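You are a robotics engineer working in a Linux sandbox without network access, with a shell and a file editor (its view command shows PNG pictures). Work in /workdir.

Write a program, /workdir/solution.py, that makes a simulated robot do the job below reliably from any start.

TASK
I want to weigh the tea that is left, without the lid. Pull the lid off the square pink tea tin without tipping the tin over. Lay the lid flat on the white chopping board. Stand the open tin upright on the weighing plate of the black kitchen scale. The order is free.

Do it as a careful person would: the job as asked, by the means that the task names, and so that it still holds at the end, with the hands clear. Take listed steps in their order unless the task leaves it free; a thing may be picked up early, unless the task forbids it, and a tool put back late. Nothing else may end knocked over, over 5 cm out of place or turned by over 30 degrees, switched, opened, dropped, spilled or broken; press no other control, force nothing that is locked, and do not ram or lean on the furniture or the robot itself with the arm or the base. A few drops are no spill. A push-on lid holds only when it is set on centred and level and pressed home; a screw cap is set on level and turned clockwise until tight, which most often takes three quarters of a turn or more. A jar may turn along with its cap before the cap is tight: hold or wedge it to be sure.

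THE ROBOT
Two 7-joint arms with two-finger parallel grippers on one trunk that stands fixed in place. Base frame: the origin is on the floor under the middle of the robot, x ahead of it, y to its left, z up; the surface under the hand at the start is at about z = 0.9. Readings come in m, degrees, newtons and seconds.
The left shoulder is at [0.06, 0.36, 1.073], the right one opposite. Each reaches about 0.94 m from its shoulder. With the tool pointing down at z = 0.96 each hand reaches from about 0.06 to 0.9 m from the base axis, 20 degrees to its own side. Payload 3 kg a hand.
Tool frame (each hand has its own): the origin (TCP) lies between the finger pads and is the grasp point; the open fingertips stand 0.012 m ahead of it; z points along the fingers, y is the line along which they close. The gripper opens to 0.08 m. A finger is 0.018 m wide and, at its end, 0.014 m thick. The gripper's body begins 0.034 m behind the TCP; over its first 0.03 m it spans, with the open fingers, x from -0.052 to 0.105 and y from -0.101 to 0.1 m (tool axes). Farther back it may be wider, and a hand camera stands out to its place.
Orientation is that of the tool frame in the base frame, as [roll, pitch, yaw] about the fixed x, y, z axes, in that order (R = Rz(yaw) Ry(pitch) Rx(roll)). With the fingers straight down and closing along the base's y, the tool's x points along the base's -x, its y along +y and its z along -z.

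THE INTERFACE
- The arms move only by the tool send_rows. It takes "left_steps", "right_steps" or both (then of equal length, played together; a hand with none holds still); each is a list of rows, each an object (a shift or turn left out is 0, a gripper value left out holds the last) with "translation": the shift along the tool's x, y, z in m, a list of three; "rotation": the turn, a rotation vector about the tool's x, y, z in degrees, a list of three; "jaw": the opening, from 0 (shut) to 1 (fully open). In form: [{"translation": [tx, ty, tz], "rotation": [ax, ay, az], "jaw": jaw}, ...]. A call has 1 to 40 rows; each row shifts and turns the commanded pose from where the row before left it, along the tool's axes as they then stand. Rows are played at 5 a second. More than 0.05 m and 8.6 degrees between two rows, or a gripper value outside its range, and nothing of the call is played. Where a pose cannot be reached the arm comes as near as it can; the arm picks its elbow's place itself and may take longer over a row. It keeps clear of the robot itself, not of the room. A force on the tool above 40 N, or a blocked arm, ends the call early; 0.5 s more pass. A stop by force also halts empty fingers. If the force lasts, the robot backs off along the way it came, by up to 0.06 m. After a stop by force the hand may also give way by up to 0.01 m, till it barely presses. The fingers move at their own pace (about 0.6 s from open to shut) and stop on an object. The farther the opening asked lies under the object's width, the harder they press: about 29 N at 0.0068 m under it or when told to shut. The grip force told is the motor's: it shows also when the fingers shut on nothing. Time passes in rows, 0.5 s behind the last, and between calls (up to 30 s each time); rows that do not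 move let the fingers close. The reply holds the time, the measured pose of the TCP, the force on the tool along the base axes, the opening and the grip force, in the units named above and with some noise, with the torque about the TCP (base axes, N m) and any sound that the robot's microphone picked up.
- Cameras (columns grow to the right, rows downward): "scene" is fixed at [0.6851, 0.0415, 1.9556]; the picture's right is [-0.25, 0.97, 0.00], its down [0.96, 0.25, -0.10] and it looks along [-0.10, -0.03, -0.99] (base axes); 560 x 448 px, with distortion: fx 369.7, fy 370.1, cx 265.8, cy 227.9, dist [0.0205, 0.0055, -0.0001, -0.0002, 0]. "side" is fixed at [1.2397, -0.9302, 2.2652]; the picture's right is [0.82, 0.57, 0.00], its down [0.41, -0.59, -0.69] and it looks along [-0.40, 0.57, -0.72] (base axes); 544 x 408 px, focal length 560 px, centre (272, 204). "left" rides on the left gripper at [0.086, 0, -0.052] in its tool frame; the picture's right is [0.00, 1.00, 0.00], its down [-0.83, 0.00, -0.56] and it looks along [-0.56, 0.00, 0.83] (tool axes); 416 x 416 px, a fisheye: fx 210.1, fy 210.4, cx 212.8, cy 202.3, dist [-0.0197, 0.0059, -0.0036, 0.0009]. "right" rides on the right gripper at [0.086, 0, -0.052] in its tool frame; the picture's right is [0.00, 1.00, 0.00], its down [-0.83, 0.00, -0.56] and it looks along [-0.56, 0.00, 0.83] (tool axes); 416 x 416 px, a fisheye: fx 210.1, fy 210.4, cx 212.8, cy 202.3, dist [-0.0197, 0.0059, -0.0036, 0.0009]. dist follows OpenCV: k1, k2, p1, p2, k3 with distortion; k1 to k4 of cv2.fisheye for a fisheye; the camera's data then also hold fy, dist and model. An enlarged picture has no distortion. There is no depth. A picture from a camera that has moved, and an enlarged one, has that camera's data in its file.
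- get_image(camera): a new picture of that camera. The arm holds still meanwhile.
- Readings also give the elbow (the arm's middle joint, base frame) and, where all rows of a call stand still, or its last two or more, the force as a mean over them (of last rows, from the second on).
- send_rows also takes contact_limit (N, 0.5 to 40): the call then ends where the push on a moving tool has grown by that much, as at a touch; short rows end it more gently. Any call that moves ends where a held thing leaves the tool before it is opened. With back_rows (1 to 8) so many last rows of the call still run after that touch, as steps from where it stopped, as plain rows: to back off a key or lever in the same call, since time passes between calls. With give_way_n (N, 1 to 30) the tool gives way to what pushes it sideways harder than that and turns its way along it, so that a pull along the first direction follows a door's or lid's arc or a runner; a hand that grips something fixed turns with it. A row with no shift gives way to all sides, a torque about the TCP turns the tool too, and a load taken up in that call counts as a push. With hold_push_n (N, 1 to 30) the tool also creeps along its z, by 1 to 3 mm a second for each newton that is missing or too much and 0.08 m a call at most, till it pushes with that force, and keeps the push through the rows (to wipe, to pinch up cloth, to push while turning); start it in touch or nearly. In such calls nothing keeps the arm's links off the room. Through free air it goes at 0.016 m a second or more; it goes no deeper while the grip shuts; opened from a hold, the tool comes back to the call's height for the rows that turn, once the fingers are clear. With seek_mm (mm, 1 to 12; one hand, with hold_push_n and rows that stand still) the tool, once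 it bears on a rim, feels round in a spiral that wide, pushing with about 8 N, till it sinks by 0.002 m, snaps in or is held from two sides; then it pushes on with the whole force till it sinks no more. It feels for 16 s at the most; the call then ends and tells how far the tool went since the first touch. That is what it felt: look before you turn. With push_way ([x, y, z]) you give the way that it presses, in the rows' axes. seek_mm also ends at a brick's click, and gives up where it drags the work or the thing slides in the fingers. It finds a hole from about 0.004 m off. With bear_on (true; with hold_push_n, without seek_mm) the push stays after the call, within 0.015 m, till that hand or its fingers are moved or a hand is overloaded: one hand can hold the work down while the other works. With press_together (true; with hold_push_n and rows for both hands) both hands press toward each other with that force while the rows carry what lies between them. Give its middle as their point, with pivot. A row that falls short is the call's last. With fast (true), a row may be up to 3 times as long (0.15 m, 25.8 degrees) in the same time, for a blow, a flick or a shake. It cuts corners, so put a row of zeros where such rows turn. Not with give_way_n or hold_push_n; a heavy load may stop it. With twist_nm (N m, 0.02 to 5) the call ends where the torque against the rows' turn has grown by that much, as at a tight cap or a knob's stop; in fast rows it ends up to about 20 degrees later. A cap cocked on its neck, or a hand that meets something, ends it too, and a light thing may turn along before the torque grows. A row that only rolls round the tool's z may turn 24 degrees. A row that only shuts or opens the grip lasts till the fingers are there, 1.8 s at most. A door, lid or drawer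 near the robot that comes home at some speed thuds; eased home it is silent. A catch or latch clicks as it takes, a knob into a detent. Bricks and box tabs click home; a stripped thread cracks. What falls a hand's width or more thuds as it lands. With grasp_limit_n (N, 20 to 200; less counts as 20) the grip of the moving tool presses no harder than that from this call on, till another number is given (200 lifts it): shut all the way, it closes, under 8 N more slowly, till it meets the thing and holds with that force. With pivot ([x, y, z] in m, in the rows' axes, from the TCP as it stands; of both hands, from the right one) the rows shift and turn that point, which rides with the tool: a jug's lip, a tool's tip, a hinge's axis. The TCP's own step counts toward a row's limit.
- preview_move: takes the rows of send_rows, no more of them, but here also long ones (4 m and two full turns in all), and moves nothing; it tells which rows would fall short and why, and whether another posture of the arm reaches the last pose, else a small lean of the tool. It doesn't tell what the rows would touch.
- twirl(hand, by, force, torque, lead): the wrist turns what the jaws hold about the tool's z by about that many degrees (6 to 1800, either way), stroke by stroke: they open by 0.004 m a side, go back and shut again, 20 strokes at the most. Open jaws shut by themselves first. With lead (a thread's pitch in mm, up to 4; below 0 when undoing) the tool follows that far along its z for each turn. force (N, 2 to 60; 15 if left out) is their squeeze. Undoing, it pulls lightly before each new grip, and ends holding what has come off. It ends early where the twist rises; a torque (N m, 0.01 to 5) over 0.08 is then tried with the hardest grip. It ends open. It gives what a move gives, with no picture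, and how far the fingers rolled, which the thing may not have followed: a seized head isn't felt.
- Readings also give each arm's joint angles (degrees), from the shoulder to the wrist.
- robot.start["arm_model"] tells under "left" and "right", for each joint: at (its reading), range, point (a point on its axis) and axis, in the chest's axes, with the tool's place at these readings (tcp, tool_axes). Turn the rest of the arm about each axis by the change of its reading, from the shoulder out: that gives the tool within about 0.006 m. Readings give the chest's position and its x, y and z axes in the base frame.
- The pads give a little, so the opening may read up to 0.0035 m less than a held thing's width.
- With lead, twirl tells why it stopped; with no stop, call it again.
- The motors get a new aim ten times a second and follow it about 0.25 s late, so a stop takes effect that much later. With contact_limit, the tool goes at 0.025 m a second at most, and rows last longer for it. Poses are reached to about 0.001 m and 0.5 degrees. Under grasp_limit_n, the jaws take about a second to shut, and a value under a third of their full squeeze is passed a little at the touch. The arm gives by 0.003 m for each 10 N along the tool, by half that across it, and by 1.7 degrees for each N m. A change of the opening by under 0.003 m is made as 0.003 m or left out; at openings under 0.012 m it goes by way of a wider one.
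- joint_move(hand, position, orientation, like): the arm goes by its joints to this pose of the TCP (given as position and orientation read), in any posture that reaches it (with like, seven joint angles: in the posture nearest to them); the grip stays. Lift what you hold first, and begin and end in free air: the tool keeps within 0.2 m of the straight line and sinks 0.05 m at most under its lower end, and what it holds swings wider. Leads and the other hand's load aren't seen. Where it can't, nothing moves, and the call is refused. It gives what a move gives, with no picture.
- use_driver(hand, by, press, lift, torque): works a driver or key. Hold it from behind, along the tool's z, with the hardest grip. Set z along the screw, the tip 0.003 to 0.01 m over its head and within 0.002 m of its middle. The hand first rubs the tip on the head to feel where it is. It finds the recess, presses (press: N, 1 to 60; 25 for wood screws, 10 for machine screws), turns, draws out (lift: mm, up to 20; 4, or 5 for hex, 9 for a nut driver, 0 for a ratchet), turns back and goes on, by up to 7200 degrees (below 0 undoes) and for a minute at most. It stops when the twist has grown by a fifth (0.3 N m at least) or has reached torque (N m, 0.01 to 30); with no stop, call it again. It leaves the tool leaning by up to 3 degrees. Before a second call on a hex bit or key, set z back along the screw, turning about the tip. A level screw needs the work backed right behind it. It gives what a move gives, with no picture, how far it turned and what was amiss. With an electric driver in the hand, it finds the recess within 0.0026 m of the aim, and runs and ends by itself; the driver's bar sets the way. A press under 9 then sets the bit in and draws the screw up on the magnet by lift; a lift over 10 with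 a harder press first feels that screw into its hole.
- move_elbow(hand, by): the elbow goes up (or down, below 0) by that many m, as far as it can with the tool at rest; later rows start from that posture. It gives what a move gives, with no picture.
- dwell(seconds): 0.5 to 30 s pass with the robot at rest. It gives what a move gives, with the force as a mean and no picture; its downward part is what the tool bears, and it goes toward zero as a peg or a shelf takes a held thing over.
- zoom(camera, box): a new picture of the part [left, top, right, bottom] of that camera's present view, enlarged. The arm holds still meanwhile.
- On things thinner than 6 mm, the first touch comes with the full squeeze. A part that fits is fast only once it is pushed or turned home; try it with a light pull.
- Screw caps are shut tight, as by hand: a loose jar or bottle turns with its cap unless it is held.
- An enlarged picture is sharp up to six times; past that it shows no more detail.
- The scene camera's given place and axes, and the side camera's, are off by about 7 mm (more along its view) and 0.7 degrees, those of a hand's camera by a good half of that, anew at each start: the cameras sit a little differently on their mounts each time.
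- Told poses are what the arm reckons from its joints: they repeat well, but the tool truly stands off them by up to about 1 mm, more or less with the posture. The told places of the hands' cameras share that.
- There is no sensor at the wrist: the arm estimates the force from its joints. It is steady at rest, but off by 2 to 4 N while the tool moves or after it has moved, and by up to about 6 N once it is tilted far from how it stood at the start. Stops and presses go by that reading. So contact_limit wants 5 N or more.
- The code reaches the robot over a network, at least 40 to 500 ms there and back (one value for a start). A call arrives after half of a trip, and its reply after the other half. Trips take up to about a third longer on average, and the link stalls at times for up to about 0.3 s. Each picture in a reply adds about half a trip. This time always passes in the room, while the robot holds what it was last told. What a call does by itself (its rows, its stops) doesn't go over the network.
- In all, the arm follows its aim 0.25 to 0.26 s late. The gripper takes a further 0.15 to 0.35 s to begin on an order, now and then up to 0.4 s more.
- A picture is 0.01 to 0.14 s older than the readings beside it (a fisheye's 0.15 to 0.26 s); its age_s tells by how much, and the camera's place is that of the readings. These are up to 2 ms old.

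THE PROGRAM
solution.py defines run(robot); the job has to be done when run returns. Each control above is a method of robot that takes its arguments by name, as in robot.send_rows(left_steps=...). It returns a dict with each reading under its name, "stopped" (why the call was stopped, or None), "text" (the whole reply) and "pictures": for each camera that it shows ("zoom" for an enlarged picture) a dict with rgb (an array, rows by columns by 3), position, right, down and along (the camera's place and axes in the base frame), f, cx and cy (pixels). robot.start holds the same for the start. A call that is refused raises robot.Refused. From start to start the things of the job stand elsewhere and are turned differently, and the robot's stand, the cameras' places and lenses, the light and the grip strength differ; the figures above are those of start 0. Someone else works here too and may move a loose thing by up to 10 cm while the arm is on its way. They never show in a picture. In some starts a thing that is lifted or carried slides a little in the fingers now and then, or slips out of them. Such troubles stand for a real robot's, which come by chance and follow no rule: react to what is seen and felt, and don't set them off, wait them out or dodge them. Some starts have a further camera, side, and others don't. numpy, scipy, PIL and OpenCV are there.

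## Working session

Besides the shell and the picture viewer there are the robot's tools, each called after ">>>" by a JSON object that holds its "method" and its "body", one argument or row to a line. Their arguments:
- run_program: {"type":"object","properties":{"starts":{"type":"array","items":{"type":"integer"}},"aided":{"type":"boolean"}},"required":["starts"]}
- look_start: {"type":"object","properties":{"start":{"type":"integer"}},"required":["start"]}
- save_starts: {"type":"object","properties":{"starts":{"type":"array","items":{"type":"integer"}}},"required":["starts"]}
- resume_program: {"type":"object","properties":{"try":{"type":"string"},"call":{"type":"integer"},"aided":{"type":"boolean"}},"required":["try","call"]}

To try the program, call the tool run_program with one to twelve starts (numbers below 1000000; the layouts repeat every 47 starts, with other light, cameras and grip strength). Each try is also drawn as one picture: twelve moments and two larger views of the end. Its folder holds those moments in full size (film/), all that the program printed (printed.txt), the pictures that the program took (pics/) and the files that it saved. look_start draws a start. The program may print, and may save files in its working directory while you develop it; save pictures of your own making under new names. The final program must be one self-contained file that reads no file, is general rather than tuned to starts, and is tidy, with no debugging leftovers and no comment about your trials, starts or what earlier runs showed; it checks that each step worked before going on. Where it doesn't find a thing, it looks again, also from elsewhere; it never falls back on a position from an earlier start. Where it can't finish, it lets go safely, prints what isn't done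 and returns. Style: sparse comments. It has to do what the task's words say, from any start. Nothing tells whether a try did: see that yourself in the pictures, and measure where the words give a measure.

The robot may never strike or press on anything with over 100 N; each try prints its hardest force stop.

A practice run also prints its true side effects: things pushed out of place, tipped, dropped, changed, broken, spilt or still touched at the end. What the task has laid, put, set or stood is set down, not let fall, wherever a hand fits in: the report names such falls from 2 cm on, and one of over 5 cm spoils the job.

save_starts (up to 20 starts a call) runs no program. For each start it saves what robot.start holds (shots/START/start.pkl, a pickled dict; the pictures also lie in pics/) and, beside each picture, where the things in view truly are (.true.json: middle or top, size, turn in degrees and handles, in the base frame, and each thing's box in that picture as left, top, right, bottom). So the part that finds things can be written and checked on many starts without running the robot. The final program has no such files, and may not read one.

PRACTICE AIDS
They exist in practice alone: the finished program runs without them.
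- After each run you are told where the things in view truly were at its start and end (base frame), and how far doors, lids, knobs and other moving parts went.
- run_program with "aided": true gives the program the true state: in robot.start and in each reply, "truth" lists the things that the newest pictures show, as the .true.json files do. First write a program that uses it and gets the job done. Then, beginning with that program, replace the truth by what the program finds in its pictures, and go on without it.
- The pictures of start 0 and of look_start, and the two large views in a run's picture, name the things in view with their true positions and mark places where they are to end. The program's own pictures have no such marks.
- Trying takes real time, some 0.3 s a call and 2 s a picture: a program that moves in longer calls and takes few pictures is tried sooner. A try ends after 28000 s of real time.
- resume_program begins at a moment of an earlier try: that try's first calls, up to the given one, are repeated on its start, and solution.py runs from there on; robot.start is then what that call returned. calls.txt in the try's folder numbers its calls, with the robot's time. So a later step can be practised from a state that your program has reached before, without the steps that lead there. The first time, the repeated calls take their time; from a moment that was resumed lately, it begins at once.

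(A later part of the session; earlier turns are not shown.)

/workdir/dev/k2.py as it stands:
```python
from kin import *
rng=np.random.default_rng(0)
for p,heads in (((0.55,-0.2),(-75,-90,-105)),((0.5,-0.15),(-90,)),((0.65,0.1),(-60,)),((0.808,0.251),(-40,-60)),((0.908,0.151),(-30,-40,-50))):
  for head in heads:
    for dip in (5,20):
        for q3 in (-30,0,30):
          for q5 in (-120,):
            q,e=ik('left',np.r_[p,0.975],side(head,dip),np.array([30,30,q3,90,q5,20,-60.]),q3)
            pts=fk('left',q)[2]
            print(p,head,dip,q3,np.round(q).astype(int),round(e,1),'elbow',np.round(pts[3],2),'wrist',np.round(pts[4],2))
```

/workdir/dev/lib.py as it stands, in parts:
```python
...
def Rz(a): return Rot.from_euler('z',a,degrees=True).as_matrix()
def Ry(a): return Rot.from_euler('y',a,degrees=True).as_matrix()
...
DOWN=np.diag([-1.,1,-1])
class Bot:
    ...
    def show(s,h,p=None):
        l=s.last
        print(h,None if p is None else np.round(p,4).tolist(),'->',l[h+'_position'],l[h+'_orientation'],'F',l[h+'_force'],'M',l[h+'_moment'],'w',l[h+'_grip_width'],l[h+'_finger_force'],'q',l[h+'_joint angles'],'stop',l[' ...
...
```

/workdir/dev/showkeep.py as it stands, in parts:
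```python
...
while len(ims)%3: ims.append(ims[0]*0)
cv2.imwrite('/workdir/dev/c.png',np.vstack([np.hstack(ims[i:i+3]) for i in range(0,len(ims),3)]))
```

```bash
cd /workdir; echo $PYTHONPATH; python3 dev/k2.py
```

```text
(0.55, -0.2) -75 5 -30 [ 111   99  -81  113 -164   77   85] 23.5 elbow [0.02 0.04 1.01] wrist [ 0.41 -0.02  0.96]
(0.55, -0.2) -75 5 0 [   5   60   40   96  -65  -33 -170] 23.2 elbow [0.36 0.28 1.18] wrist [0.52 0.01 0.94]
(0.55, -0.2) -75 5 30 [  -1   67   49   99  -61  -33 -185] 8.9 elbow [0.37 0.3  1.15] wrist [0.5  0.01 0.92]
(0.55, -0.2) -75 20 -30 [  37   42   -1   96  -66  -33 -138] 26.8 elbow [0.28 0.2  1.25] wrist [0.54 0.01 1.02]
(0.55, -0.2) -75 20 0 [  23   45   15   97  -66  -33 -148] 13.1 elbow [0.31 0.23 1.24] wrist [0.54 0.02 0.99]
(0.55, -0.2) -75 20 30 [  12   50   30  101  -60  -32 -165] 0.0 elbow [0.33 0.26 1.22] wrist [0.51 0.02 0.97]
(0.55, -0.2) -90 5 -30 [   7   62   37   84  -91  -33 -146] 30.7 elbow [0.36 0.27 1.16] wrist [0.58 0.02 0.96]
(0.55, -0.2) -90 5 0 [   3   68   44   83  -97  -33 -148] 18.2 elbow [0.37 0.29 1.14] wrist [0.58 0.02 0.94]
(0.55, -0.2) -90 5 30 [   0   74   50   79 -105  -33 -146] 8.8 elbow [0.38 0.29 1.11] wrist [0.59 0.02 0.93]
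(0.55, -0.2) -90 20 -30 [  22   49   16   84  -92  -33 -129] 24.8 elbow [0.32 0.23 1.22] wrist [0.58 0.01 1.02]
(0.55, -0.2) -90 20 0 [  14   55   27   81 -101  -33 -129] 15.7 elbow [0.34 0.25 1.19] wrist [0.6  0.01 1.01]
(0.55, -0.2) -90 20 30 [   9   62   37   74 -116  -33 -121] 6.9 elbow [0.36 0.26 1.16] wrist [0.61 0.01 1.01]
(0.55, -0.2) -105 5 -30 [   4   67   44   78 -110  -33 -136] 47.5 elbow [0.37 0.28 1.14] wrist [0.6  0.01 0.96]
(0.55, -0.2) -105 5 0 [   1   73   51   75 -118  -33 -133] 43.5 elbow [0.38 0.29 1.12] wrist [0.6  0.01 0.96]
(0.55, -0.2) -105 5 30 [  -1   79   58   71 -131  -33 -126] 39.4 elbow [0.38 0.29 1.09] wrist [0.62 0.01 0.96]
(0.55, -0.2) -105 20 -30 [  14   56   29   78 -111  -33 -125] 48.0 elbow [0.34 0.25 1.19] wrist [0.6  0.01 1.02]
(0.55, -0.2) -105 20 0 [   9   61   38   74 -122  -33 -121] 41.9 elbow [0.36 0.26 1.17] wrist [0.61 0.01 1.02]
(0.55, -0.2) -105 20 30 [   5   68   48   69 -138  -33 -111] 36.3 elbow [0.37 0.27 1.14] wrist [0.63 0.   1.02]
(0.5, -0.15) -90 5 -30 [ 113   99  -79  125 -164  103   87] 23.9 elbow [0.02 0.04 1.01] wrist [0.41 0.06 0.96]
(0.5, -0.15) -90 5 0 [ -10   65   50  103  -92  -33 -162] 15.1 elbow [0.38 0.35 1.16] wrist [0.52 0.07 0.93]
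(0.5, -0.15) -90 5 30 [ -11   70   53  102  -94  -33 -164] 6.4 elbow [0.38 0.36 1.14] wrist [0.52 0.07 0.92]
(0.5, -0.15) -90 20 -30 [  14   40   22  104  -87  -33 -141] 30.1 elbow [0.31 0.27 1.27] wrist [0.53 0.06 1.02]
(0.5, -0.15) -90 20 0 [   4   47   33  103  -92  -33 -144] 14.6 elbow [0.33 0.3  1.24] wrist [0.54 0.07 1.  ]
(0.5, -0.15) -90 20 30 [  -1   52   40  101  -97  -33 -144] 3.4 elbow [0.35 0.31 1.22] wrist [0.55 0.07 0.98]
(0.65, 0.1) -60 5 -30 [  93   99  -78  132 -164  100   87] 16.9 elbow [0.12 0.05 1.01] wrist [0.47 0.23 0.97]
(0.65, 0.1) -60 5 0 [ -41   64   53  114  -81  -33 -176] 11.4 elbow [0.34 0.51 1.16] wrist [0.56 0.3  0.92]
(0.65, 0.1) -60 5 30 [ -43   68   55  116  -79  -33 -182] 4.7 elbow [0.33 0.52 1.15] wrist [0.54 0.29 0.91]
(0.65, 0.1) -60 20 -30 [  -8   32   16  115  -78  -33 -145] 36.0 elbow [0.3  0.37 1.3 ] wrist [0.57 0.3  1.03]
(0.65, 0.1) -60 20 0 [ -24   41   33  114  -81  -33 -154] 16.7 elbow [0.32 0.42 1.27] wrist [0.57 0.31 1.  ]
(0.65, 0.1) -60 20 30 [ -31   47   41  115  -79  -33 -162] 4.3 elbow [0.32 0.45 1.25] wrist [0.56 0.31 0.97]
(0.808, 0.251) -40 5 -30 [  67   99  -81  109 -164   83   84] 20.8 elbow [0.26 0.11 1.01] wrist [0.59 0.31 0.96]
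(0.808, 0.251) -40 5 0 [ -34   64   39   87  -78  -33 -159] 15.8 elbow [0.35 0.49 1.16] wrist [0.67 0.42 0.94]
(0.808, 0.251) -40 5 30 [ -38   70   46   88  -79  -33 -166] 5.8 elbow [0.34 0.51 1.13] wrist [0.66 0.41 0.92]
(0.808, 0.251) -40 20 -30 [  -9   46    5   88  -77  -33 -132] 19.6 elbow [0.34 0.4  1.23] wrist [0.68 0.42 1.02]
(0.808, 0.251) -40 20 0 [ -20   51   18   86  -82  -33 -137] 8.8 elbow [0.35 0.43 1.21] wrist [0.68 0.43 1.  ]
(0.808, 0.251) -40 20 30 [ -28   56   30   86  -87  -31 -142] 0.0 elbow [0.35 0.47 1.19] wrist [0.68 0.43 0.98]
(0.808, 0.251) -60 5 -30 [ -33   67   41   76 -105  -33 -137] 40.7 elbow [0.35 0.49 1.14] wrist [0.7  0.44 0.97]
(0.808, 0.251) -60 5 0 [ -37   72   48   74 -113  -33 -135] 36.3 elbow [0.35 0.5  1.12] wrist [0.7  0.45 0.96]
(0.808, 0.251) -60 5 30 [ -39   78   55   69 -126  -33 -129] 31.8 elbow [0.35 0.51 1.09] wrist [0.71 0.45 0.95]
(0.808, 0.251) -60 20 -30 [ -23   55   24   76 -106  -33 -124] 42.5 elbow [0.35 0.45 1.19] wrist [0.71 0.44 1.02]
(0.808, 0.251) -60 20 0 [ -29   61   34   72 -117  -33 -121] 35.6 elbow [0.35 0.47 1.17] wrist [0.72 0.45 1.02]
(0.808, 0.251) -60 20 30 [ -33   68   45   66 -134  -33 -111] 29.3 elbow [0.36 0.48 1.14] wrist [0.73 0.45 1.02]
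(0.908, 0.151) -30 5 -30 [  55   83  -70   73 -164   44   58] 30.8 elbow [0.3  0.14 1.08] wrist [0.69 0.16 0.99]
(0.908, 0.151) -30 5 0 [   3   90    0   17  -68  -29 -117] 0.0 elbow [0.37 0.34 0.99] wrist [0.77 0.32 0.95]
(0.908, 0.151) -30 5 30 [  -2   92   30   16  -98  -25 -118] 0.0 elbow [0.37 0.33 0.99] wrist [0.77 0.32 0.95]
(0.908, 0.151) -30 20 -30 [ 12  76 -30  34 -71 -32 -90] 3.4 elbow [0.39 0.33 1.08] wrist [0.78 0.32 1.04]
(0.908, 0.151) -30 20 0 [   3   72    0   40  -89  -25 -101] 2.5 elbow [0.39 0.34 1.09] wrist [0.77 0.32 1.03]
(0.908, 0.151) -30 20 30 [ -11   69   31   62  -67  -15 -151] 1.7 elbow [0.38 0.38 1.12] wrist [0.74 0.3  0.97]
(0.908, 0.151) -40 5 -30 [  55   97  -84   76 -164   61   78] 23.7 elbow [0.31 0.15 1.02] wrist [0.69 0.21 0.97]
(0.908, 0.151) -40 5 0 [   1   85    5   26  -75  -33 -119] 17.2 elbow [0.38 0.35 1.02] wrist [0.77 0.33 0.96]
(0.908, 0.151) -40 5 30 [  -7   84   30   36  -87  -30 -134] 13.0 elbow [0.38 0.36 1.04] wrist [0.76 0.33 0.94]
(0.908, 0.151) -40 20 -30 [  8  78 -23  28 -78 -33 -91] 21.8 elbow [0.39 0.34 1.06] wrist [0.78 0.33 1.04]
(0.908, 0.151) -40 20 0 [   2   75    0   36  -90  -31 -103] 15.4 elbow [0.39 0.35 1.08] wrist [0.77 0.34 1.02]
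(0.908, 0.151) -40 20 30 [  -8   76   27   39 -113  -23 -105] 16.1 elbow [0.39 0.37 1.08] wrist [0.77 0.34 1.01]
(0.908, 0.151) -50 5 -30 [   5   92  -24   10  -61  -33 -101] 48.8 elbow [0.38 0.37 0.99] wrist [0.77 0.33 0.99]
(0.908, 0.151) -50 5 0 [  -2   82   15   32  -86  -33 -120] 38.5 elbow [0.38 0.35 1.04] wrist [0.77 0.34 0.97]
(0.908, 0.151) -50 5 30 [  -8   84   31   35  -96  -33 -127] 31.6 elbow [0.38 0.36 1.04] wrist [0.77 0.34 0.95]
(0.908, 0.151) -50 20 -30 [  6  76 -12  31 -85 -33 -98] 42.8 elbow [0.39 0.34 1.07] wrist [0.78 0.33 1.03]
(0.908, 0.151) -50 20 0 [   0   75    5   36  -95  -33 -106] 33.8 elbow [0.39 0.35 1.08] wrist [0.77 0.34 1.02]
(0.908, 0.151) -50 20 30 [  -7   78   27   34 -117  -29 -103] 31.1 elbow [0.39 0.36 1.07] wrist [0.78 0.35 1.02]
```

```bash
cd /workdir; sed -i 's/q3,90,q5,20,-60\./q3,90,q5,70,50./; s/for q5 in (-120,)/for q5 in (130,)/; s/(-30,0,30)/(-20,0,20)/;s/for dip in (5,20)/for dip in (10,)/' dev/k2.py; python3 dev/k2.py
```

```text
(0.55, -0.2) -75 10 -20 [ 62  31 -20 107 138  50  36] 0.0 elbow [0.19 0.17 1.3 ] wrist [ 0.45 -0.03  1.08]
(0.55, -0.2) -75 10 0 [ 44  30   0 106 134  45  30] 0.0 elbow [0.22 0.2  1.31] wrist [ 0.46 -0.03  1.09]
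(0.55, -0.2) -75 10 20 [ 27  32  20 105 131  39  24] 0.0 elbow [0.26 0.23 1.3 ] wrist [ 0.47 -0.03  1.09]
(0.55, -0.2) -90 10 -20 [ 57  34 -20 104 120  63  44] 0.0 elbow [0.21 0.17 1.29] wrist [ 0.49 -0.01  1.07]
(0.55, -0.2) -90 10 0 [ 40  33   0 103 114  55  40] 0.0 elbow [0.24 0.2  1.29] wrist [ 0.49 -0.01  1.08]
(0.55, -0.2) -90 10 20 [ 24  35  20 102 108  48  38] 0.0 elbow [0.27 0.24 1.29] wrist [ 0.5  -0.01  1.08]
(0.55, -0.2) -105 10 -20 [ 53  40 -20  96 106  76  49] 0.0 elbow [0.24 0.17 1.27] wrist [0.54 0.   1.07]
(0.55, -0.2) -105 10 0 [37 38  0 95 98 67 47] 0.0 elbow [0.27 0.21 1.27] wrist [0.54 0.   1.07]
(0.55, -0.2) -105 10 20 [21 40 20 95 89 59 47] 0.0 elbow [0.29 0.24 1.27] wrist [0.54 0.   1.07]
(0.5, -0.15) -90 10 -20 [ 58  24 -20 119 120  64  37] 0.0 elbow [0.19 0.21 1.33] wrist [0.45 0.04 1.08]
(0.5, -0.15) -90 10 0 [ 39  23   0 118 116  58  35] 0.0 elbow [0.21 0.23 1.33] wrist [0.45 0.04 1.08]
(0.5, -0.15) -90 10 20 [ 21  25  20 118 113  52  32] 0.0 elbow [0.24 0.26 1.33] wrist [0.45 0.04 1.08]
(0.65, 0.1) -60 10 -20 [ 33  19 -20 126 125  61  33] 0.0 elbow [0.22 0.29 1.35] wrist [0.51 0.24 1.08]
(0.65, 0.1) -60 10 0 [ 14  18   0 125 123  57  30] 0.0 elbow [0.23 0.32 1.35] wrist [0.52 0.24 1.09]
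(0.65, 0.1) -60 10 20 [ -5  20  20 125 120  52  27] 0.0 elbow [0.24 0.35 1.34] wrist [0.52 0.24 1.09]
(0.808, 0.251) -40 10 -20 [ 20  34 -20 104 130  54  41] 0.0 elbow [0.3  0.31 1.29] wrist [0.62 0.33 1.08]
(0.808, 0.251) -40 10 0 [  3  33   0 103 126  48  36] 0.0 elbow [0.3  0.35 1.3 ] wrist [0.63 0.33 1.08]
(0.808, 0.251) -40 10 20 [-14  34  20 101 121  41  31] 0.0 elbow [0.3  0.39 1.29] wrist [0.63 0.34 1.09]
(0.808, 0.251) -60 10 -20 [ 13  40 -20  96 110  71  49] 0.0 elbow [0.32 0.33 1.27] wrist [0.65 0.39 1.07]
(0.808, 0.251) -60 10 0 [ -3  38   0  95 102  63  47] 0.0 elbow [0.32 0.37 1.27] wrist [0.66 0.39 1.07]
(0.808, 0.251) -60 10 20 [-18  40  20  95  93  55  46] 0.0 elbow [0.32 0.42 1.27] wrist [0.66 0.39 1.07]
(0.908, 0.151) -30 10 -20 [ 27  54 -20  69 144  31  46] 0.0 elbow [0.34 0.25 1.2 ] wrist [0.71 0.19 1.07]
(0.908, 0.151) -30 10 0 [ 14  52   0  67 139  25  36] 0.0 elbow [0.35 0.29 1.2 ] wrist [0.72 0.2  1.08]
(0.908, 0.151) -30 10 20 [  1  55  20  65 134  19  25] 0.0 elbow [0.36 0.33 1.19] wrist [0.72 0.21 1.09]
(0.908, 0.151) -40 10 -20 [ 24  54 -20  70 132  41  53] 0.0 elbow [0.35 0.26 1.2 ] wrist [0.71 0.22 1.06]
(0.908, 0.151) -40 10 0 [ 11  53   0  69 123  34  47] 0.0 elbow [0.36 0.3  1.2 ] wrist [0.72 0.23 1.07]
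(0.908, 0.151) -40 10 20 [ -1  55  20  67 113  26  42] 0.0 elbow [0.36 0.34 1.19] wrist [0.72 0.23 1.08]
(0.908, 0.151) -50 10 -20 [ 21  56 -20  68 122  51  58] 0.0 elbow [0.35 0.28 1.19] wrist [0.72 0.25 1.06]
(0.908, 0.151) -50 10 0 [  9  54   0  67 110  43  55] 0.0 elbow [0.36 0.31 1.19] wrist [0.73 0.25 1.06]
(0.908, 0.151) -50 10 20 [-3 56 20 66 97 35 52] 0.0 elbow [0.37 0.35 1.18] wrist [0.73 0.26 1.06]
```

```bash
cd /workdir; grep -h -o '{"name": "ladle"[^}]*}' shots/4/pics/*.true.json | head -1; cat > dev/lib2.py <<'E'
def side(head,dip): return Rz(head)@Ry(-(90-dip))@Rz(180)@DOWN
class Arm:
    def __init__(s,bot,h):
        s.b=bot; s.h=h; s.cp,s.cR=s.pose()
    def pose(s): return s.b.pose(s.h)
    def get(s,k): return np.array(s.b.last[s.h+'_'+k])
    def go(s,p=None,R=None,step=0.04,deg=8,jaw=None,quiet=False,**k):
        p=s.cp if p is None else np.array(p,float); R=s.cR if R is None else R
        rows=s.b.rows(s.cp,s.cR,p,R,step,deg,jaw)
        for i in range(0,len(rows),40):
            s.b.last=r=s.b.r.send_rows(**{s.h+'_steps':rows[i:i+40]},**k)
            if r['stopped']: break
        if r['stopped']: s.cp,s.cR=s.pose()
        else: s.cp,s.cR=p,R
        if not quiet: s.b.show(s.h,p)
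        extra=[l for l in r['text'].split('\n') if not l.startswith(('left','right','chest','time'))]
        if extra: print('   #',extra)
        return r
    def jaw(s,j,**k): return s.b.jaw(s.h,j,**k)
E
cat > dev/e5.py <<'E'
DX=0.0
def run(robot):
    b=Bot(robot); L=Arm(b,'left'); Rr=Arm(b,'right')
    known={}
    def state(cams=('right',)):
        for cam in cams:
            r=robot.get_image(camera=cam)
            for x in r['truth']: known[x['name']+('_top' if 'top' in x else '')]=x
        print('  STATE',[(known[n]['centre'],known[n]['yaw'],known[n]['tilt']) for n in('lid','tea tin')])
    for x in robot.start['truth']: known[x['name']+('_top' if 'top' in x else '')]=x
    lid=known['lid']; c=np.array(lid['centre']); yaw=(lid['yaw']+45)%90-45+90
    board=known['chopping board_top']; pan=np.array(known['kitchen scale pan_top']['top'])
    R=Rz(yaw)@DOWN
    Rr.go(c+[0,0,0.1],R); Rr.go(c+[0,0,0.033],R)
    Rr.go(c+[0,0,0.012],step=0.002,contact_limit=6)
    Rr.jaw(0); z=Rr.cp[2]
    Rr.go(Rr.cp+[0,0,0.008],step=0.003)
    W=np.array([min(c[0],board['top'][0]),-0.2,0])
    Rr.go(W+[0,0,z+0.008],Rz(90)@DOWN,step=0.02,deg=5)
    Rr.go(W+[0,0,z-0.005],step=0.002,contact_limit=5)
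    Rr.jaw(1); state()
    S=side(-90,10)
    L.go(W+[0,0.2,1.1],S); L.go(W+[0,0.09,0.972],S); state(('left','scene'))
    L.go(W+[0,0.012,0.972],S,step=0.005,contact_limit=8)
    L.jaw(0); state(('left','side'))
    if DX:
        Rr.go(Rr.cp+[0,0,0.006]); Rr.go(Rr.cp+[0,-DX,0]); Rr.go(np.r_[Rr.cp[:2],1.013],step=0.002,contact_limit=6)
    Rr.jaw(0)
    for i in range(14):
        Rr.go(Rr.cp+[0,0,0.002]); print('      L',L.get('position'),L.get('orientation'),L.get('force'))
        if i%4==3: state()
    Rr.go(Rr.cp+[0,0,0.03],step=0.01); state(('left','side','right'))
    Rr.go(Rr.cp+[0,-0.1,0],step=0.02)
    L.go(L.cp+[0,0,0.03],step=0.01)
    zc=L.cp[2]
    L.go([0.62,0.1,zc],side(-65,10),step=0.02)
    S=side(-42,10)
    L.go(np.r_[pan[:2]-0.012*Rz(-42)[:2,0],zc],S,step=0.02); state(('left','scene'))
    L.go(L.cp+[0,0,-0.02],step=0.002,contact_limit=5)
    L.jaw(1)
    L.go(L.cp-0.08*Rz(-42)[:,0],step=0.01); state(('left','scene'))
    L.go([0.6,0.45,1.2],side(-42,30))
    bt=np.array(board['top'])
    T=bt+[0,-0.04,0]
    Rr.go(np.r_[T[:2],1.03],step=0.02); Rr.go(np.r_[T[:2],0.95],step=0.02); state(('right',))
    Rr.go(np.r_[T[:2],0.92],step=0.002,contact_limit=5)
    Rr.jaw(1); Rr.go(Rr.cp+[0,0,0.1],step=0.02); state(('right','scene'))
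E
cat dev/lib.py dev/lib2.py dev/e5.py > solution.py
cat > dev/last.sh <<'E'
d=$(ls -d /workdir/runs/* | tail -${1:-1} | head -1); echo $d; cat $d/printed.txt
E
chmod +x dev/last.sh
```

```text
{"name": "ladle", "centre": [0.83, 0.315, 0.93], "size": [0.201, 0.056, 0.059], "yaw": -2.0, "tilt": 0, "foot_top_z": [0.9, 0.959], "handles": [[0.792, 0.317, 0.919]], "box": [235, 183, 263, 263]}
```

>>> {"method": "run_program", "body": {
  "starts": [0],
  "aided": true
}}

```text
start 0: the program ran to its end; ended at 83 s after 59 calls; force stops 0; side effects: none; picture: runs/006_start0/film.png
truly, at the start (base frame, m): tea tin middle [0.524, -0.225, 0.956], turned 109.0 degrees; lid middle [0.524, -0.225, 1.007], turned 109.0 degrees; chopping board top [0.584, 0.138, 0.912], turned -79.0 degrees; kitchen scale pan top [0.908, 0.201, 0.918], turned -86.0 degrees; chopping board middle [0.584, 0.138, 0.906], turned -79.0 degrees; kitchen scale tare button middle [0.808, 0.139, 0.919], slid to -0.0 (shut 0.0, open 0.002); deep china bowl middle [0.818, -0.212, 0.926], turned -90.0 degrees; spoon middle [0.782, -0.465, 0.909], turned 85.0 degrees; glass sugar bowl middle [0.87, -0.338, 0.926], turned -90.0 degrees; teaspoon middle [0.818, -0.115, 0.907], turned -10.0 degrees
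truly, at the end (base frame, m): tea tin middle [0.912, 0.197, 0.974], turned 138.0 degrees; lid middle [0.585, 0.099, 0.921], turned 90.0 degrees; chopping board top [0.584, 0.138, 0.912], turned -79.0 degrees; kitchen scale pan top [0.908, 0.201, 0.918], turned -86.0 degrees; chopping board middle [0.584, 0.138, 0.906], turned -79.0 degrees; kitchen scale tare button middle [0.808, 0.139, 0.919], slid to -0.0 (shut 0.0, open 0.002); kitchen scale middle [0.89, 0.2, 0.909], turned -86.0 degrees; teaspoon middle [0.818, -0.115, 0.907], turned -10.0 degrees; deep china bowl middle [0.818, -0.212, 0.926], turned -90.0 degrees; ladle middle [0.88, 0.365, 0.93], turned -2.0 degrees; cream china bowl middle [0.945, -0.106, 0.919], turned -90.0 degrees; window handle middle [0.774, 0.779, 1.447], turned to 0.0 degrees (shut 0.0, open 90.0)
truly, parts that move: kitchen scale tare button slides from 0 (shut) to 2 (open) mm: -0 at the start, -0 to -0 on the way, -0 at the end; top counter drawer slides from 0 (shut) to 475 (open) mm: 0 at the start, 0 to 0 on the way, 0 at the end; window handle turns from 0 (shut) to 90 (open) degrees: 0 at the start, 0 to 0 on the way, 0 at the end
[0.8981, 0.209, 0.9892] [-179.8, -80.2, -42.2] F [1.3, 0.1, 5.4] M [0.31, 0.45, -0.03] w 0.0734 28.5 q [9.4, 47.4, -4.8, 76.6, 119.7, 42.4, 49.5] stop stopped in row 10 (left hand): the force on the tool changed by as much as was asked; the commanded pose now lies on the row's line, as far along as the tool got
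   # ["stopped in row 10 (left hand): the force on the tool changed by as much as was asked; the commanded pose now lies on the row's line, as far along as the tool got"]
left None -> [0.8982, 0.2091, 0.9893] [-178.7, -79.8, -43.3] F [1.7, 0.5, 5.8] M [0.36, 0.4, -0.05] w 0.0799 0.1 q [9.6, 47.4, -4.9, 76.6, 119.2, 42.1, 49.8] stop None
left [0.8386, 0.2625, 0.9892] -> [0.8384, 0.2628, 0.9898] [-178.7, -79.8, -43.2] F [0.7, -1.5, 3.8] M [0.33, 0.13, 0.18] w 0.0799 0.2 q [5.1, 36.0, -4.8, 95.3, 120.4, 48.9, 42.9] stop None
  STATE [([0.524, -0.301, 1.065], 90.0, 0), ([0.912, 0.197, 0.974], 138.0, 0)]
left [0.6, 0.45, 1.2] -> [0.5992, 0.4496, 1.2021] [-179.9, -59.5, -42.1] F [-0.9, 0.5, 3.9] M [0.16, 0.05, 0.03] w 0.0799 0.0 q [-5.2, -15.9, -14.4, 129.4, 64.7, 52.6, 81.7] stop None
right [0.584, 0.098, 1.03] -> [0.585, 0.0961, 1.0323] [179.9, 0.2, -90.3] F [0.8, -2.9, 2.4] M [0.31, 0.08, 0.0] w 0.0769 29.0 q [31.3, 28.6, 12.1, 84.8, -6.0, 67.1, -45.4] stop None
right [0.584, 0.098, 0.95] -> [0.5849, 0.0972, 0.9525] [-180.0, 0.3, -90.3] F [2.8, -1.1, 4.4] M [0.08, 0.31, 0.01] w 0.0769 28.5 q [31.4, 33.0, 11.7, 89.9, -7.3, 57.7, -44.5] stop None
  STATE [([0.585, 0.099, 0.934], 90.0, 0), ([0.912, 0.197, 0.974], 138.0, 0)]
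right [0.584, 0.098, 0.92] -> [0.5851, 0.0972, 0.9393] [179.9, 0.2, -90.3] F [2.9, -1.1, 3.6] M [0.19, 0.36, 0.03] w 0.0769 28.8 q [31.4, 34.0, 11.7, 90.4, -7.5, 56.4, -44.4] stop stopped in row 10 (right hand): the force on the tool changed by as much as was asked; the commanded pose now lies on the row's line, as far along as the tool got
   # ["stopped in row 10 (right hand): the force on the tool changed by as much as was asked; the commanded pose now lies on the row's line, as far along as the tool got"]
right None -> [0.5851, 0.0972, 0.9393] [179.9, 0.2, -90.3] F [2.8, -1.2, 3.4] M [0.2, 0.35, 0.01] w 0.0799 0.0 q [31.4, 34.0, 11.7, 90.4, -7.5, 56.4, -44.4] stop None
right [0.5851, 0.0972, 1.0393] -> [0.5851, 0.0969, 1.0391] [179.9, 0.2, -90.3] F [1.5, -1.5, 1.9] M [0.14, 0.12, -0.15] w 0.0799 0.2 q [30.9, 28.5, 12.8, 84.1, -6.3, 68.1, -45.2] stop None
  STATE [([0.585, 0.099, 0.921], 90.0, 0), ([0.912, 0.197, 0.974], 138.0, 0)]
```

```bash
cd /workdir; dev/last.sh | cut -c1-230
```

```text
/workdir/runs/006_start0
right [0.524, -0.225, 1.107] -> [0.5245, -0.225, 1.1063] [179.9, 0.0, -70.9] F [3.1, -1.9, 4.2] M [0.26, 0.29, 0.0] w 0.0799 0.0 q [16.6, -12.4, -0.4, 127.2, -0.1, 65.3, -92.8] stop None
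right [0.524, -0.225, 1.04] -> [0.5238, -0.2249, 1.0394] [179.9, 0.0, -70.8] F [3.4, -1.3, 3.0] M [0.12, 0.28, -0.04] w 0.0799 0.0 q [16.6, -8.8, -0.4, 133.6, -0.1, 55.3, -92.9] stop None
right [0.524, -0.225, 1.019] -> [0.5237, -0.225, 1.0254] [179.9, 0.0, -70.8] F [3.7, -1.0, 4.8] M [0.1, 0.39, 0.03] w 0.0799 0.0 q [16.6, -7.8, -0.4, 134.8, -0.1, 53.1, -92.9] stop stopped in row 10 (right hand): the force on the 
   # ["stopped in row 10 (right hand): the force on the tool changed by as much as was asked; the commanded pose now lies on the row's line, as far along as the tool got"]
right None -> [0.5237, -0.2249, 1.0255] [179.9, 0.0, -70.8] F [3.6, -1.1, 4.6] M [0.14, 0.43, 0.02] w 0.0769 28.9 q [16.6, -7.8, -0.4, 134.7, -0.1, 53.2, -92.9] stop None
right [0.5237, -0.225, 1.0334] -> [0.5239, -0.2249, 1.034] [179.9, 0.0, -70.8] F [2.1, 0.2, -0.6] M [-0.05, 0.16, -0.12] w 0.0769 28.5 q [16.6, -8.4, -0.4, 134.1, -0.1, 54.4, -92.9] stop None
right [0.524, -0.2, 1.0334] -> [0.5245, -0.2004, 1.0334] [-179.9, -0.1, -90.1] F [2.1, -1.7, 0.7] M [0.16, 0.29, -0.02] w 0.0769 29.0 q [16.6, -7.2, 2.4, 132.8, 0.2, 54.3, -71.1] stop None
right [0.524, -0.2, 1.0204] -> [0.525, -0.2003, 1.0256] [-180.0, -0.1, -90.0] F [2.7, -2.1, 1.1] M [0.2, 0.32, 0.09] w 0.0769 28.9 q [16.6, -6.4, 2.4, 133.2, 0.2, 53.2, -71.2] stop stopped in row 7 (right hand): the force on the t
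   # ["stopped in row 7 (right hand): the force on the tool changed by as much as was asked; the commanded pose now lies on the row's line, as far along as the tool got"]
right None -> [0.5243, -0.2005, 1.0257] [-179.9, -0.1, -90.0] F [3.5, -2.1, 4.0] M [0.25, 0.31, -0.02] w 0.0799 0.1 q [16.5, -6.6, 2.4, 133.3, 0.2, 53.2, -71.2] stop None
  STATE [([0.525, -0.201, 1.007], 90.0, 0), ([0.525, -0.201, 0.956], 90.0, 0)]
left [0.524, 0.0, 1.1] -> [0.5239, 0.0002, 1.0995] [178.5, -79.7, -88.6] F [-0.1, -0.2, 3.0] M [0.26, 0.0, 0.03] w 0.0799 0.0 q [19.6, 1.3, 3.1, 130.3, 97.4, 66.3, 49.1] stop None
left [0.524, -0.11, 0.972] -> [0.5236, -0.1102, 0.9715] [179.3, -79.8, -89.5] F [1.4, 1.9, 2.7] M [0.26, 0.09, -0.13] w 0.0799 0.0 q [25.8, 23.1, 9.0, 119.2, 109.9, 59.0, 34.5] stop None
  STATE [([0.525, -0.201, 1.007], 90.0, 0), ([0.525, -0.201, 0.956], 90.0, 0)]
left [0.524, -0.188, 0.972] -> [0.5245, -0.1821, 0.971] [179.0, -80.2, -89.1] F [0.5, 0.8, 3.3] M [0.29, -0.02, -0.01] w 0.0799 0.0 q [30.0, 29.6, 11.8, 109.3, 113.2, 52.7, 35.3] stop stopped in row 16 (left hand): the force on th
   # ["stopped in row 16 (left hand): the force on the tool changed by as much as was asked (hand on the other arm); the commanded pose now lies on the row's line, as far along as the tool got"]
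left None -> [0.524, -0.1822, 0.9712] [178.8, -80.2, -88.9] F [0.7, 0.5, 4.0] M [0.37, 0.06, -0.02] w 0.0734 28.2 q [30.0, 29.5, 11.9, 109.4, 113.2, 52.7, 35.4] stop None
  STATE [([0.524, -0.2, 1.007], 90.0, 0), ([0.524, -0.2, 0.956], 90.0, 0)]
right None -> [0.5244, -0.2024, 1.0255] [179.9, 0.2, -90.3] F [2.7, -1.8, 3.3] M [0.13, 0.38, -0.11] w 0.0769 28.6 q [16.4, -6.6, 2.2, 133.4, 0.6, 53.2, -71.5] stop None
right [0.525, -0.2003, 1.0276] -> [0.5243, -0.2026, 1.026] [179.9, 0.2, -90.3] F [2.6, -1.6, -0.6] M [0.07, 0.34, -0.08] w 0.0769 29.1 q [16.4, -6.7, 2.2, 133.4, 0.6, 53.3, -71.4] stop None
      L [ 0.5241 -0.1824  0.9718] [178.7 -80.3 -88.7] [0.7 0.5 5.1]
right [0.525, -0.2003, 1.0296] -> [0.5244, -0.2027, 1.0267] [179.9, 0.1, -90.3] F [2.9, -1.7, -3.4] M [0.12, 0.39, -0.05] w 0.0769 29.2 q [16.4, -6.8, 2.2, 133.3, 0.5, 53.4, -71.4] stop None
      L [ 0.524  -0.1826  0.9724] [178.8 -80.4 -88.9] [0.1 0.4 7.8]
right [0.525, -0.2003, 1.0316] -> [0.5247, -0.2025, 1.0317] [-180.0, 0.3, -90.3] F [3.2, -2.6, 2.4] M [0.34, 0.41, -0.13] w 0.0769 29.2 q [16.4, -7.1, 2.2, 133.0, 0.7, 54.1, -71.5] stop None
   # ['heard: pop']
      L [ 0.5241 -0.1819  0.971 ] [178.7 -80.2 -88.8] [0.5 0.7 5.5]
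right [0.525, -0.2003, 1.0336] -> [0.5245, -0.2025, 1.0333] [179.9, 0.2, -90.3] F [3.4, -1.8, 1.8] M [0.18, 0.36, -0.14] w 0.0769 28.8 q [16.4, -7.2, 2.2, 132.8, 0.7, 54.4, -71.5] stop None
      L [ 0.5241 -0.1819  0.971 ] [178.7 -80.2 -88.8] [0.6 0.9 4.8]
  STATE [([0.524, -0.201, 1.015], 90.0, 0), ([0.524, -0.2, 0.956], 90.0, 0)]
right [0.525, -0.2003, 1.0356] -> [0.5245, -0.2024, 1.0354] [-180.0, 0.2, -90.3] F [4.1, -1.9, 1.3] M [0.12, 0.39, -0.19] w 0.0769 29.3 q [16.4, -7.4, 2.2, 132.7, 0.7, 54.7, -71.5] stop None
      L [ 0.5241 -0.1819  0.971 ] [178.7 -80.2 -88.8] [0.5 0.8 4.5]
right [0.525, -0.2003, 1.0376] -> [0.5247, -0.2025, 1.0376] [-180.0, 0.3, -90.3] F [3.6, -2.0, 1.3] M [0.15, 0.38, -0.12] w 0.0769 28.6 q [16.4, -7.5, 2.2, 132.5, 0.7, 54.9, -71.5] stop None
      L [ 0.5241 -0.1819  0.971 ] [178.7 -80.2 -88.8] [0.5 0.8 4.5]
right [0.525, -0.2003, 1.0396] -> [0.5247, -0.2025, 1.0399] [-180.0, 0.3, -90.3] F [3.1, -2.3, 1.8] M [0.27, 0.31, -0.16] w 0.0769 28.9 q [16.4, -7.7, 2.2, 132.3, 0.7, 55.3, -71.5] stop None
      L [ 0.524 -0.182  0.971] [178.7 -80.2 -88.8] [0.2 0.6 4.5]
right [0.525, -0.2003, 1.0416] -> [0.5245, -0.2026, 1.0419] [-180.0, 0.3, -90.3] F [3.1, -1.9, 2.1] M [0.18, 0.33, -0.24] w 0.0769 29.3 q [16.4, -7.8, 2.2, 132.2, 0.7, 55.6, -71.5] stop None
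      L [ 0.524 -0.182  0.971] [178.7 -80.2 -88.8] [0.5 0.5 4.2]
  STATE [([0.525, -0.2, 1.023], 90.0, 0), ([0.524, -0.2, 0.956], 90.0, 0)]
right [0.525, -0.2003, 1.0436] -> [0.5246, -0.2025, 1.0437] [-180.0, 0.3, -90.3] F [2.9, -1.9, 1.6] M [0.2, 0.3, -0.23] w 0.0769 28.6 q [16.4, -8.0, 2.2, 132.0, 0.7, 55.9, -71.5] stop None
      L [ 0.524 -0.182  0.971] [178.7 -80.2 -88.8] [0.3 0.6 4.3]
right [0.525, -0.2003, 1.0456] -> [0.5244, -0.2026, 1.0458] [179.9, 0.3, -90.3] F [3.4, -2.6, 2.1] M [0.22, 0.38, -0.16] w 0.0769 29.1 q [16.4, -8.1, 2.2, 131.8, 0.7, 56.2, -71.5] stop None
      L [ 0.524 -0.182  0.971] [178.7 -80.2 -88.8] [0.5 0.4 4.3]
right [0.525, -0.2003, 1.0476] -> [0.5244, -0.2025, 1.0478] [-180.0, 0.3, -90.3] F [2.7, -1.9, 1.5] M [0.25, 0.39, -0.18] w 0.0769 29.3 q [16.4, -8.2, 2.2, 131.7, 0.7, 56.5, -71.5] stop None
      L [ 0.524 -0.182  0.971] [178.7 -80.2 -88.8] [0.4 0.5 4.4]
right [0.525, -0.2003, 1.0496] -> [0.5246, -0.2024, 1.0497] [-180.0, 0.3, -90.3] F [2.8, -1.7, 1.1] M [0.2, 0.29, -0.2] w 0.0769 29.1 q [16.4, -8.3, 2.2, 131.5, 0.7, 56.8, -71.5] stop None
      L [ 0.524 -0.182  0.971] [178.7 -80.2 -88.8] [0.3 0.7 4.5]
  STATE [([0.525, -0.2, 1.031], 90.0, 0), ([0.524, -0.2, 0.956], 90.0, 0)]
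right [0.525, -0.2003, 1.0516] -> [0.5245, -0.2024, 1.0514] [-180.0, 0.3, -90.3] F [2.8, -2.3, 0.8] M [0.19, 0.21, -0.29] w 0.0769 29.0 q [16.4, -8.5, 2.2, 131.4, 0.7, 57.1, -71.5] stop None
      L [ 0.524 -0.182  0.971] [178.7 -80.2 -88.8] [0.4 0.5 4.5]
right [0.525, -0.2003, 1.0536] -> [0.5244, -0.2024, 1.0534] [179.9, 0.3, -90.3] F [3.3, -1.9, 1.4] M [0.13, 0.37, -0.25] w 0.0769 29.2 q [16.4, -8.6, 2.2, 131.2, 0.7, 57.4, -71.5] stop None
      L [ 0.524  -0.1821  0.971 ] [178.7 -80.2 -88.8] [0.2 0.6 4.5]
right [0.525, -0.2003, 1.0836] -> [0.5242, -0.2024, 1.0832] [179.9, 0.2, -90.3] F [2.4, -1.8, 0.5] M [0.21, 0.39, -0.11] w 0.0769 29.0 q [16.4, -10.3, 2.2, 128.5, 0.7, 61.8, -71.5] stop None
  STATE [([0.524, -0.2, 1.065], 90.0, 0), ([0.524, -0.2, 0.956], 90.0, 0)]
right [0.525, -0.3003, 1.0836] -> [0.5242, -0.3029, 1.0831] [179.9, 0.3, -90.3] F [2.3, 0.0, 1.9] M [0.03, 0.23, 0.0] w 0.0769 29.3 q [11.6, -14.2, -4.4, 132.5, -0.9, 61.7, -82.0] stop None
left [0.5245, -0.1821, 1.001] -> [0.5235, -0.1821, 1.0008] [178.8, -80.1, -88.8] F [0.5, 0.4, 1.3] M [0.49, 0.06, -0.04] w 0.0734 29.5 q [29.8, 26.2, 12.2, 110.0, 111.9, 51.6, 38.5] stop None
left [0.62, 0.1, 1.001] -> [0.6186, 0.1003, 1.0021] [-178.9, -79.7, -65.9] F [1.2, -0.7, 1.0] M [0.34, -0.02, 0.0] w 0.0734 29.2 q [12.3, 12.1, 1.8, 130.3, 116.6, 58.3, 33.3] stop None
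left [0.8991, 0.209, 1.001] -> [0.898, 0.2097, 1.0031] [-178.8, -80.2, -43.1] F [-0.2, 0.3, 2.0] M [0.26, 0.25, 0.04] w 0.0734 28.4 q [9.7, 46.1, -5.1, 77.0, 119.0, 42.1, 50.6] stop None
  STATE [([0.524, -0.301, 1.065], 90.0, 0), ([0.911, 0.197, 0.988], 138.0, 0)]
left [0.8991, 0.209, 0.981] -> [0.8981, 0.209, 0.9892] [-179.8, -80.2, -42.2] F [1.3, 0.1, 5.4] M [0.31, 0.45, -0.03] w 0.0734 28.5 q [9.4, 47.4, -4.8, 76.6, 119.7, 42.4, 49.5] stop stopped in row 10 (left hand): the force on the 
   # ["stopped in row 10 (left hand): the force on the tool changed by as much as was asked; the commanded pose now lies on the row's line, as far along as the tool got"]
left None -> [0.8982, 0.2091, 0.9893] [-178.7, -79.8, -43.3] F [1.7, 0.5, 5.8] M [0.36, 0.4, -0.05] w 0.0799 0.1 q [9.6, 47.4, -4.9, 76.6, 119.2, 42.1, 49.8] stop None
left [0.8386, 0.2625, 0.9892] -> [0.8384, 0.2628, 0.9898] [-178.7, -79.8, -43.2] F [0.7, -1.5, 3.8] M [0.33, 0.13, 0.18] w 0.0799 0.2 q [5.1, 36.0, -4.8, 95.3, 120.4, 48.9, 42.9] stop None
  STATE [([0.524, -0.301, 1.065], 90.0, 0), ([0.912, 0.197, 0.974], 138.0, 0)]
left [0.6, 0.45, 1.2] -> [0.5992, 0.4496, 1.2021] [-179.9, -59.5, -42.1] F [-0.9, 0.5, 3.9] M [0.16, 0.05, 0.03] w 0.0799 0.0 q [-5.2, -15.9, -14.4, 129.4, 64.7, 52.6, 81.7] stop None
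right [0.584, 0.098, 1.03] -> [0.585, 0.0961, 1.0323] [179.9, 0.2, -90.3] F [0.8, -2.9, 2.4] M [0.31, 0.08, 0.0] w 0.0769 29.0 q [31.3, 28.6, 12.1, 84.8, -6.0, 67.1, -45.4] stop None
right [0.584, 0.098, 0.95] -> [0.5849, 0.0972, 0.9525] [-180.0, 0.3, -90.3] F [2.8, -1.1, 4.4] M [0.08, 0.31, 0.01] w 0.0769 28.5 q [31.4, 33.0, 11.7, 89.9, -7.3, 57.7, -44.5] stop None
  STATE [([0.585, 0.099, 0.934], 90.0, 0), ([0.912, 0.197, 0.974], 138.0, 0)]
right [0.584, 0.098, 0.92] -> [0.5851, 0.0972, 0.9393] [179.9, 0.2, -90.3] F [2.9, -1.1, 3.6] M [0.19, 0.36, 0.03] w 0.0769 28.8 q [31.4, 34.0, 11.7, 90.4, -7.5, 56.4, -44.4] stop stopped in row 10 (right hand): the force on the t
   # ["stopped in row 10 (right hand): the force on the tool changed by as much as was asked; the commanded pose now lies on the row's line, as far along as the tool got"]
right None -> [0.5851, 0.0972, 0.9393] [179.9, 0.2, -90.3] F [2.8, -1.2, 3.4] M [0.2, 0.35, 0.01] w 0.0799 0.0 q [31.4, 34.0, 11.7, 90.4, -7.5, 56.4, -44.4] stop None
right [0.5851, 0.0972, 1.0393] -> [0.5851, 0.0969, 1.0391] [179.9, 0.2, -90.3] F [1.5, -1.5, 1.9] M [0.14, 0.12, -0.15] w 0.0799 0.2 q [30.9, 28.5, 12.8, 84.1, -6.3, 68.1, -45.2] stop None
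  STATE [([0.585, 0.099, 0.921], 90.0, 0), ([0.912, 0.197, 0.974], 138.0, 0)]
```

```bash
cd /workdir; cat > dev/pics.py <<'E'
import cv2,numpy as np,sys,glob,os
fs=[f for f in sorted(glob.glob(sys.argv[1]+'/pics/*.png'))]
if len(sys.argv)>2: fs=[f for f in fs if any(k in os.path.basename(f) for k in sys.argv[2].split(','))]
if len(sys.argv)>3: fs=eval('fs['+sys.argv[3]+']')
ims=[]
for f in fs:
    im=cv2.resize(cv2.imread(f),(416,416) if 'sc' not in f and 'side' not in f else (416,333)); im=cv2.copyMakeBorder(im,0,416-im.shape[0],0,0,0)
    cv2.putText(im,os.path.basename(f)[:-4],(3,16),0,0.55,(0,255,255),2); ims.append(im)
while len(ims)%4: ims.append(ims[0]*0)
cv2.imwrite('/workdir/dev/c.png',np.vstack([np.hstack(ims[i:i+4]) for i in range(0,len(ims),4)]))
E
python3 dev/pics.py runs/006_start0 _ 4:
```

```text
(no output)
```

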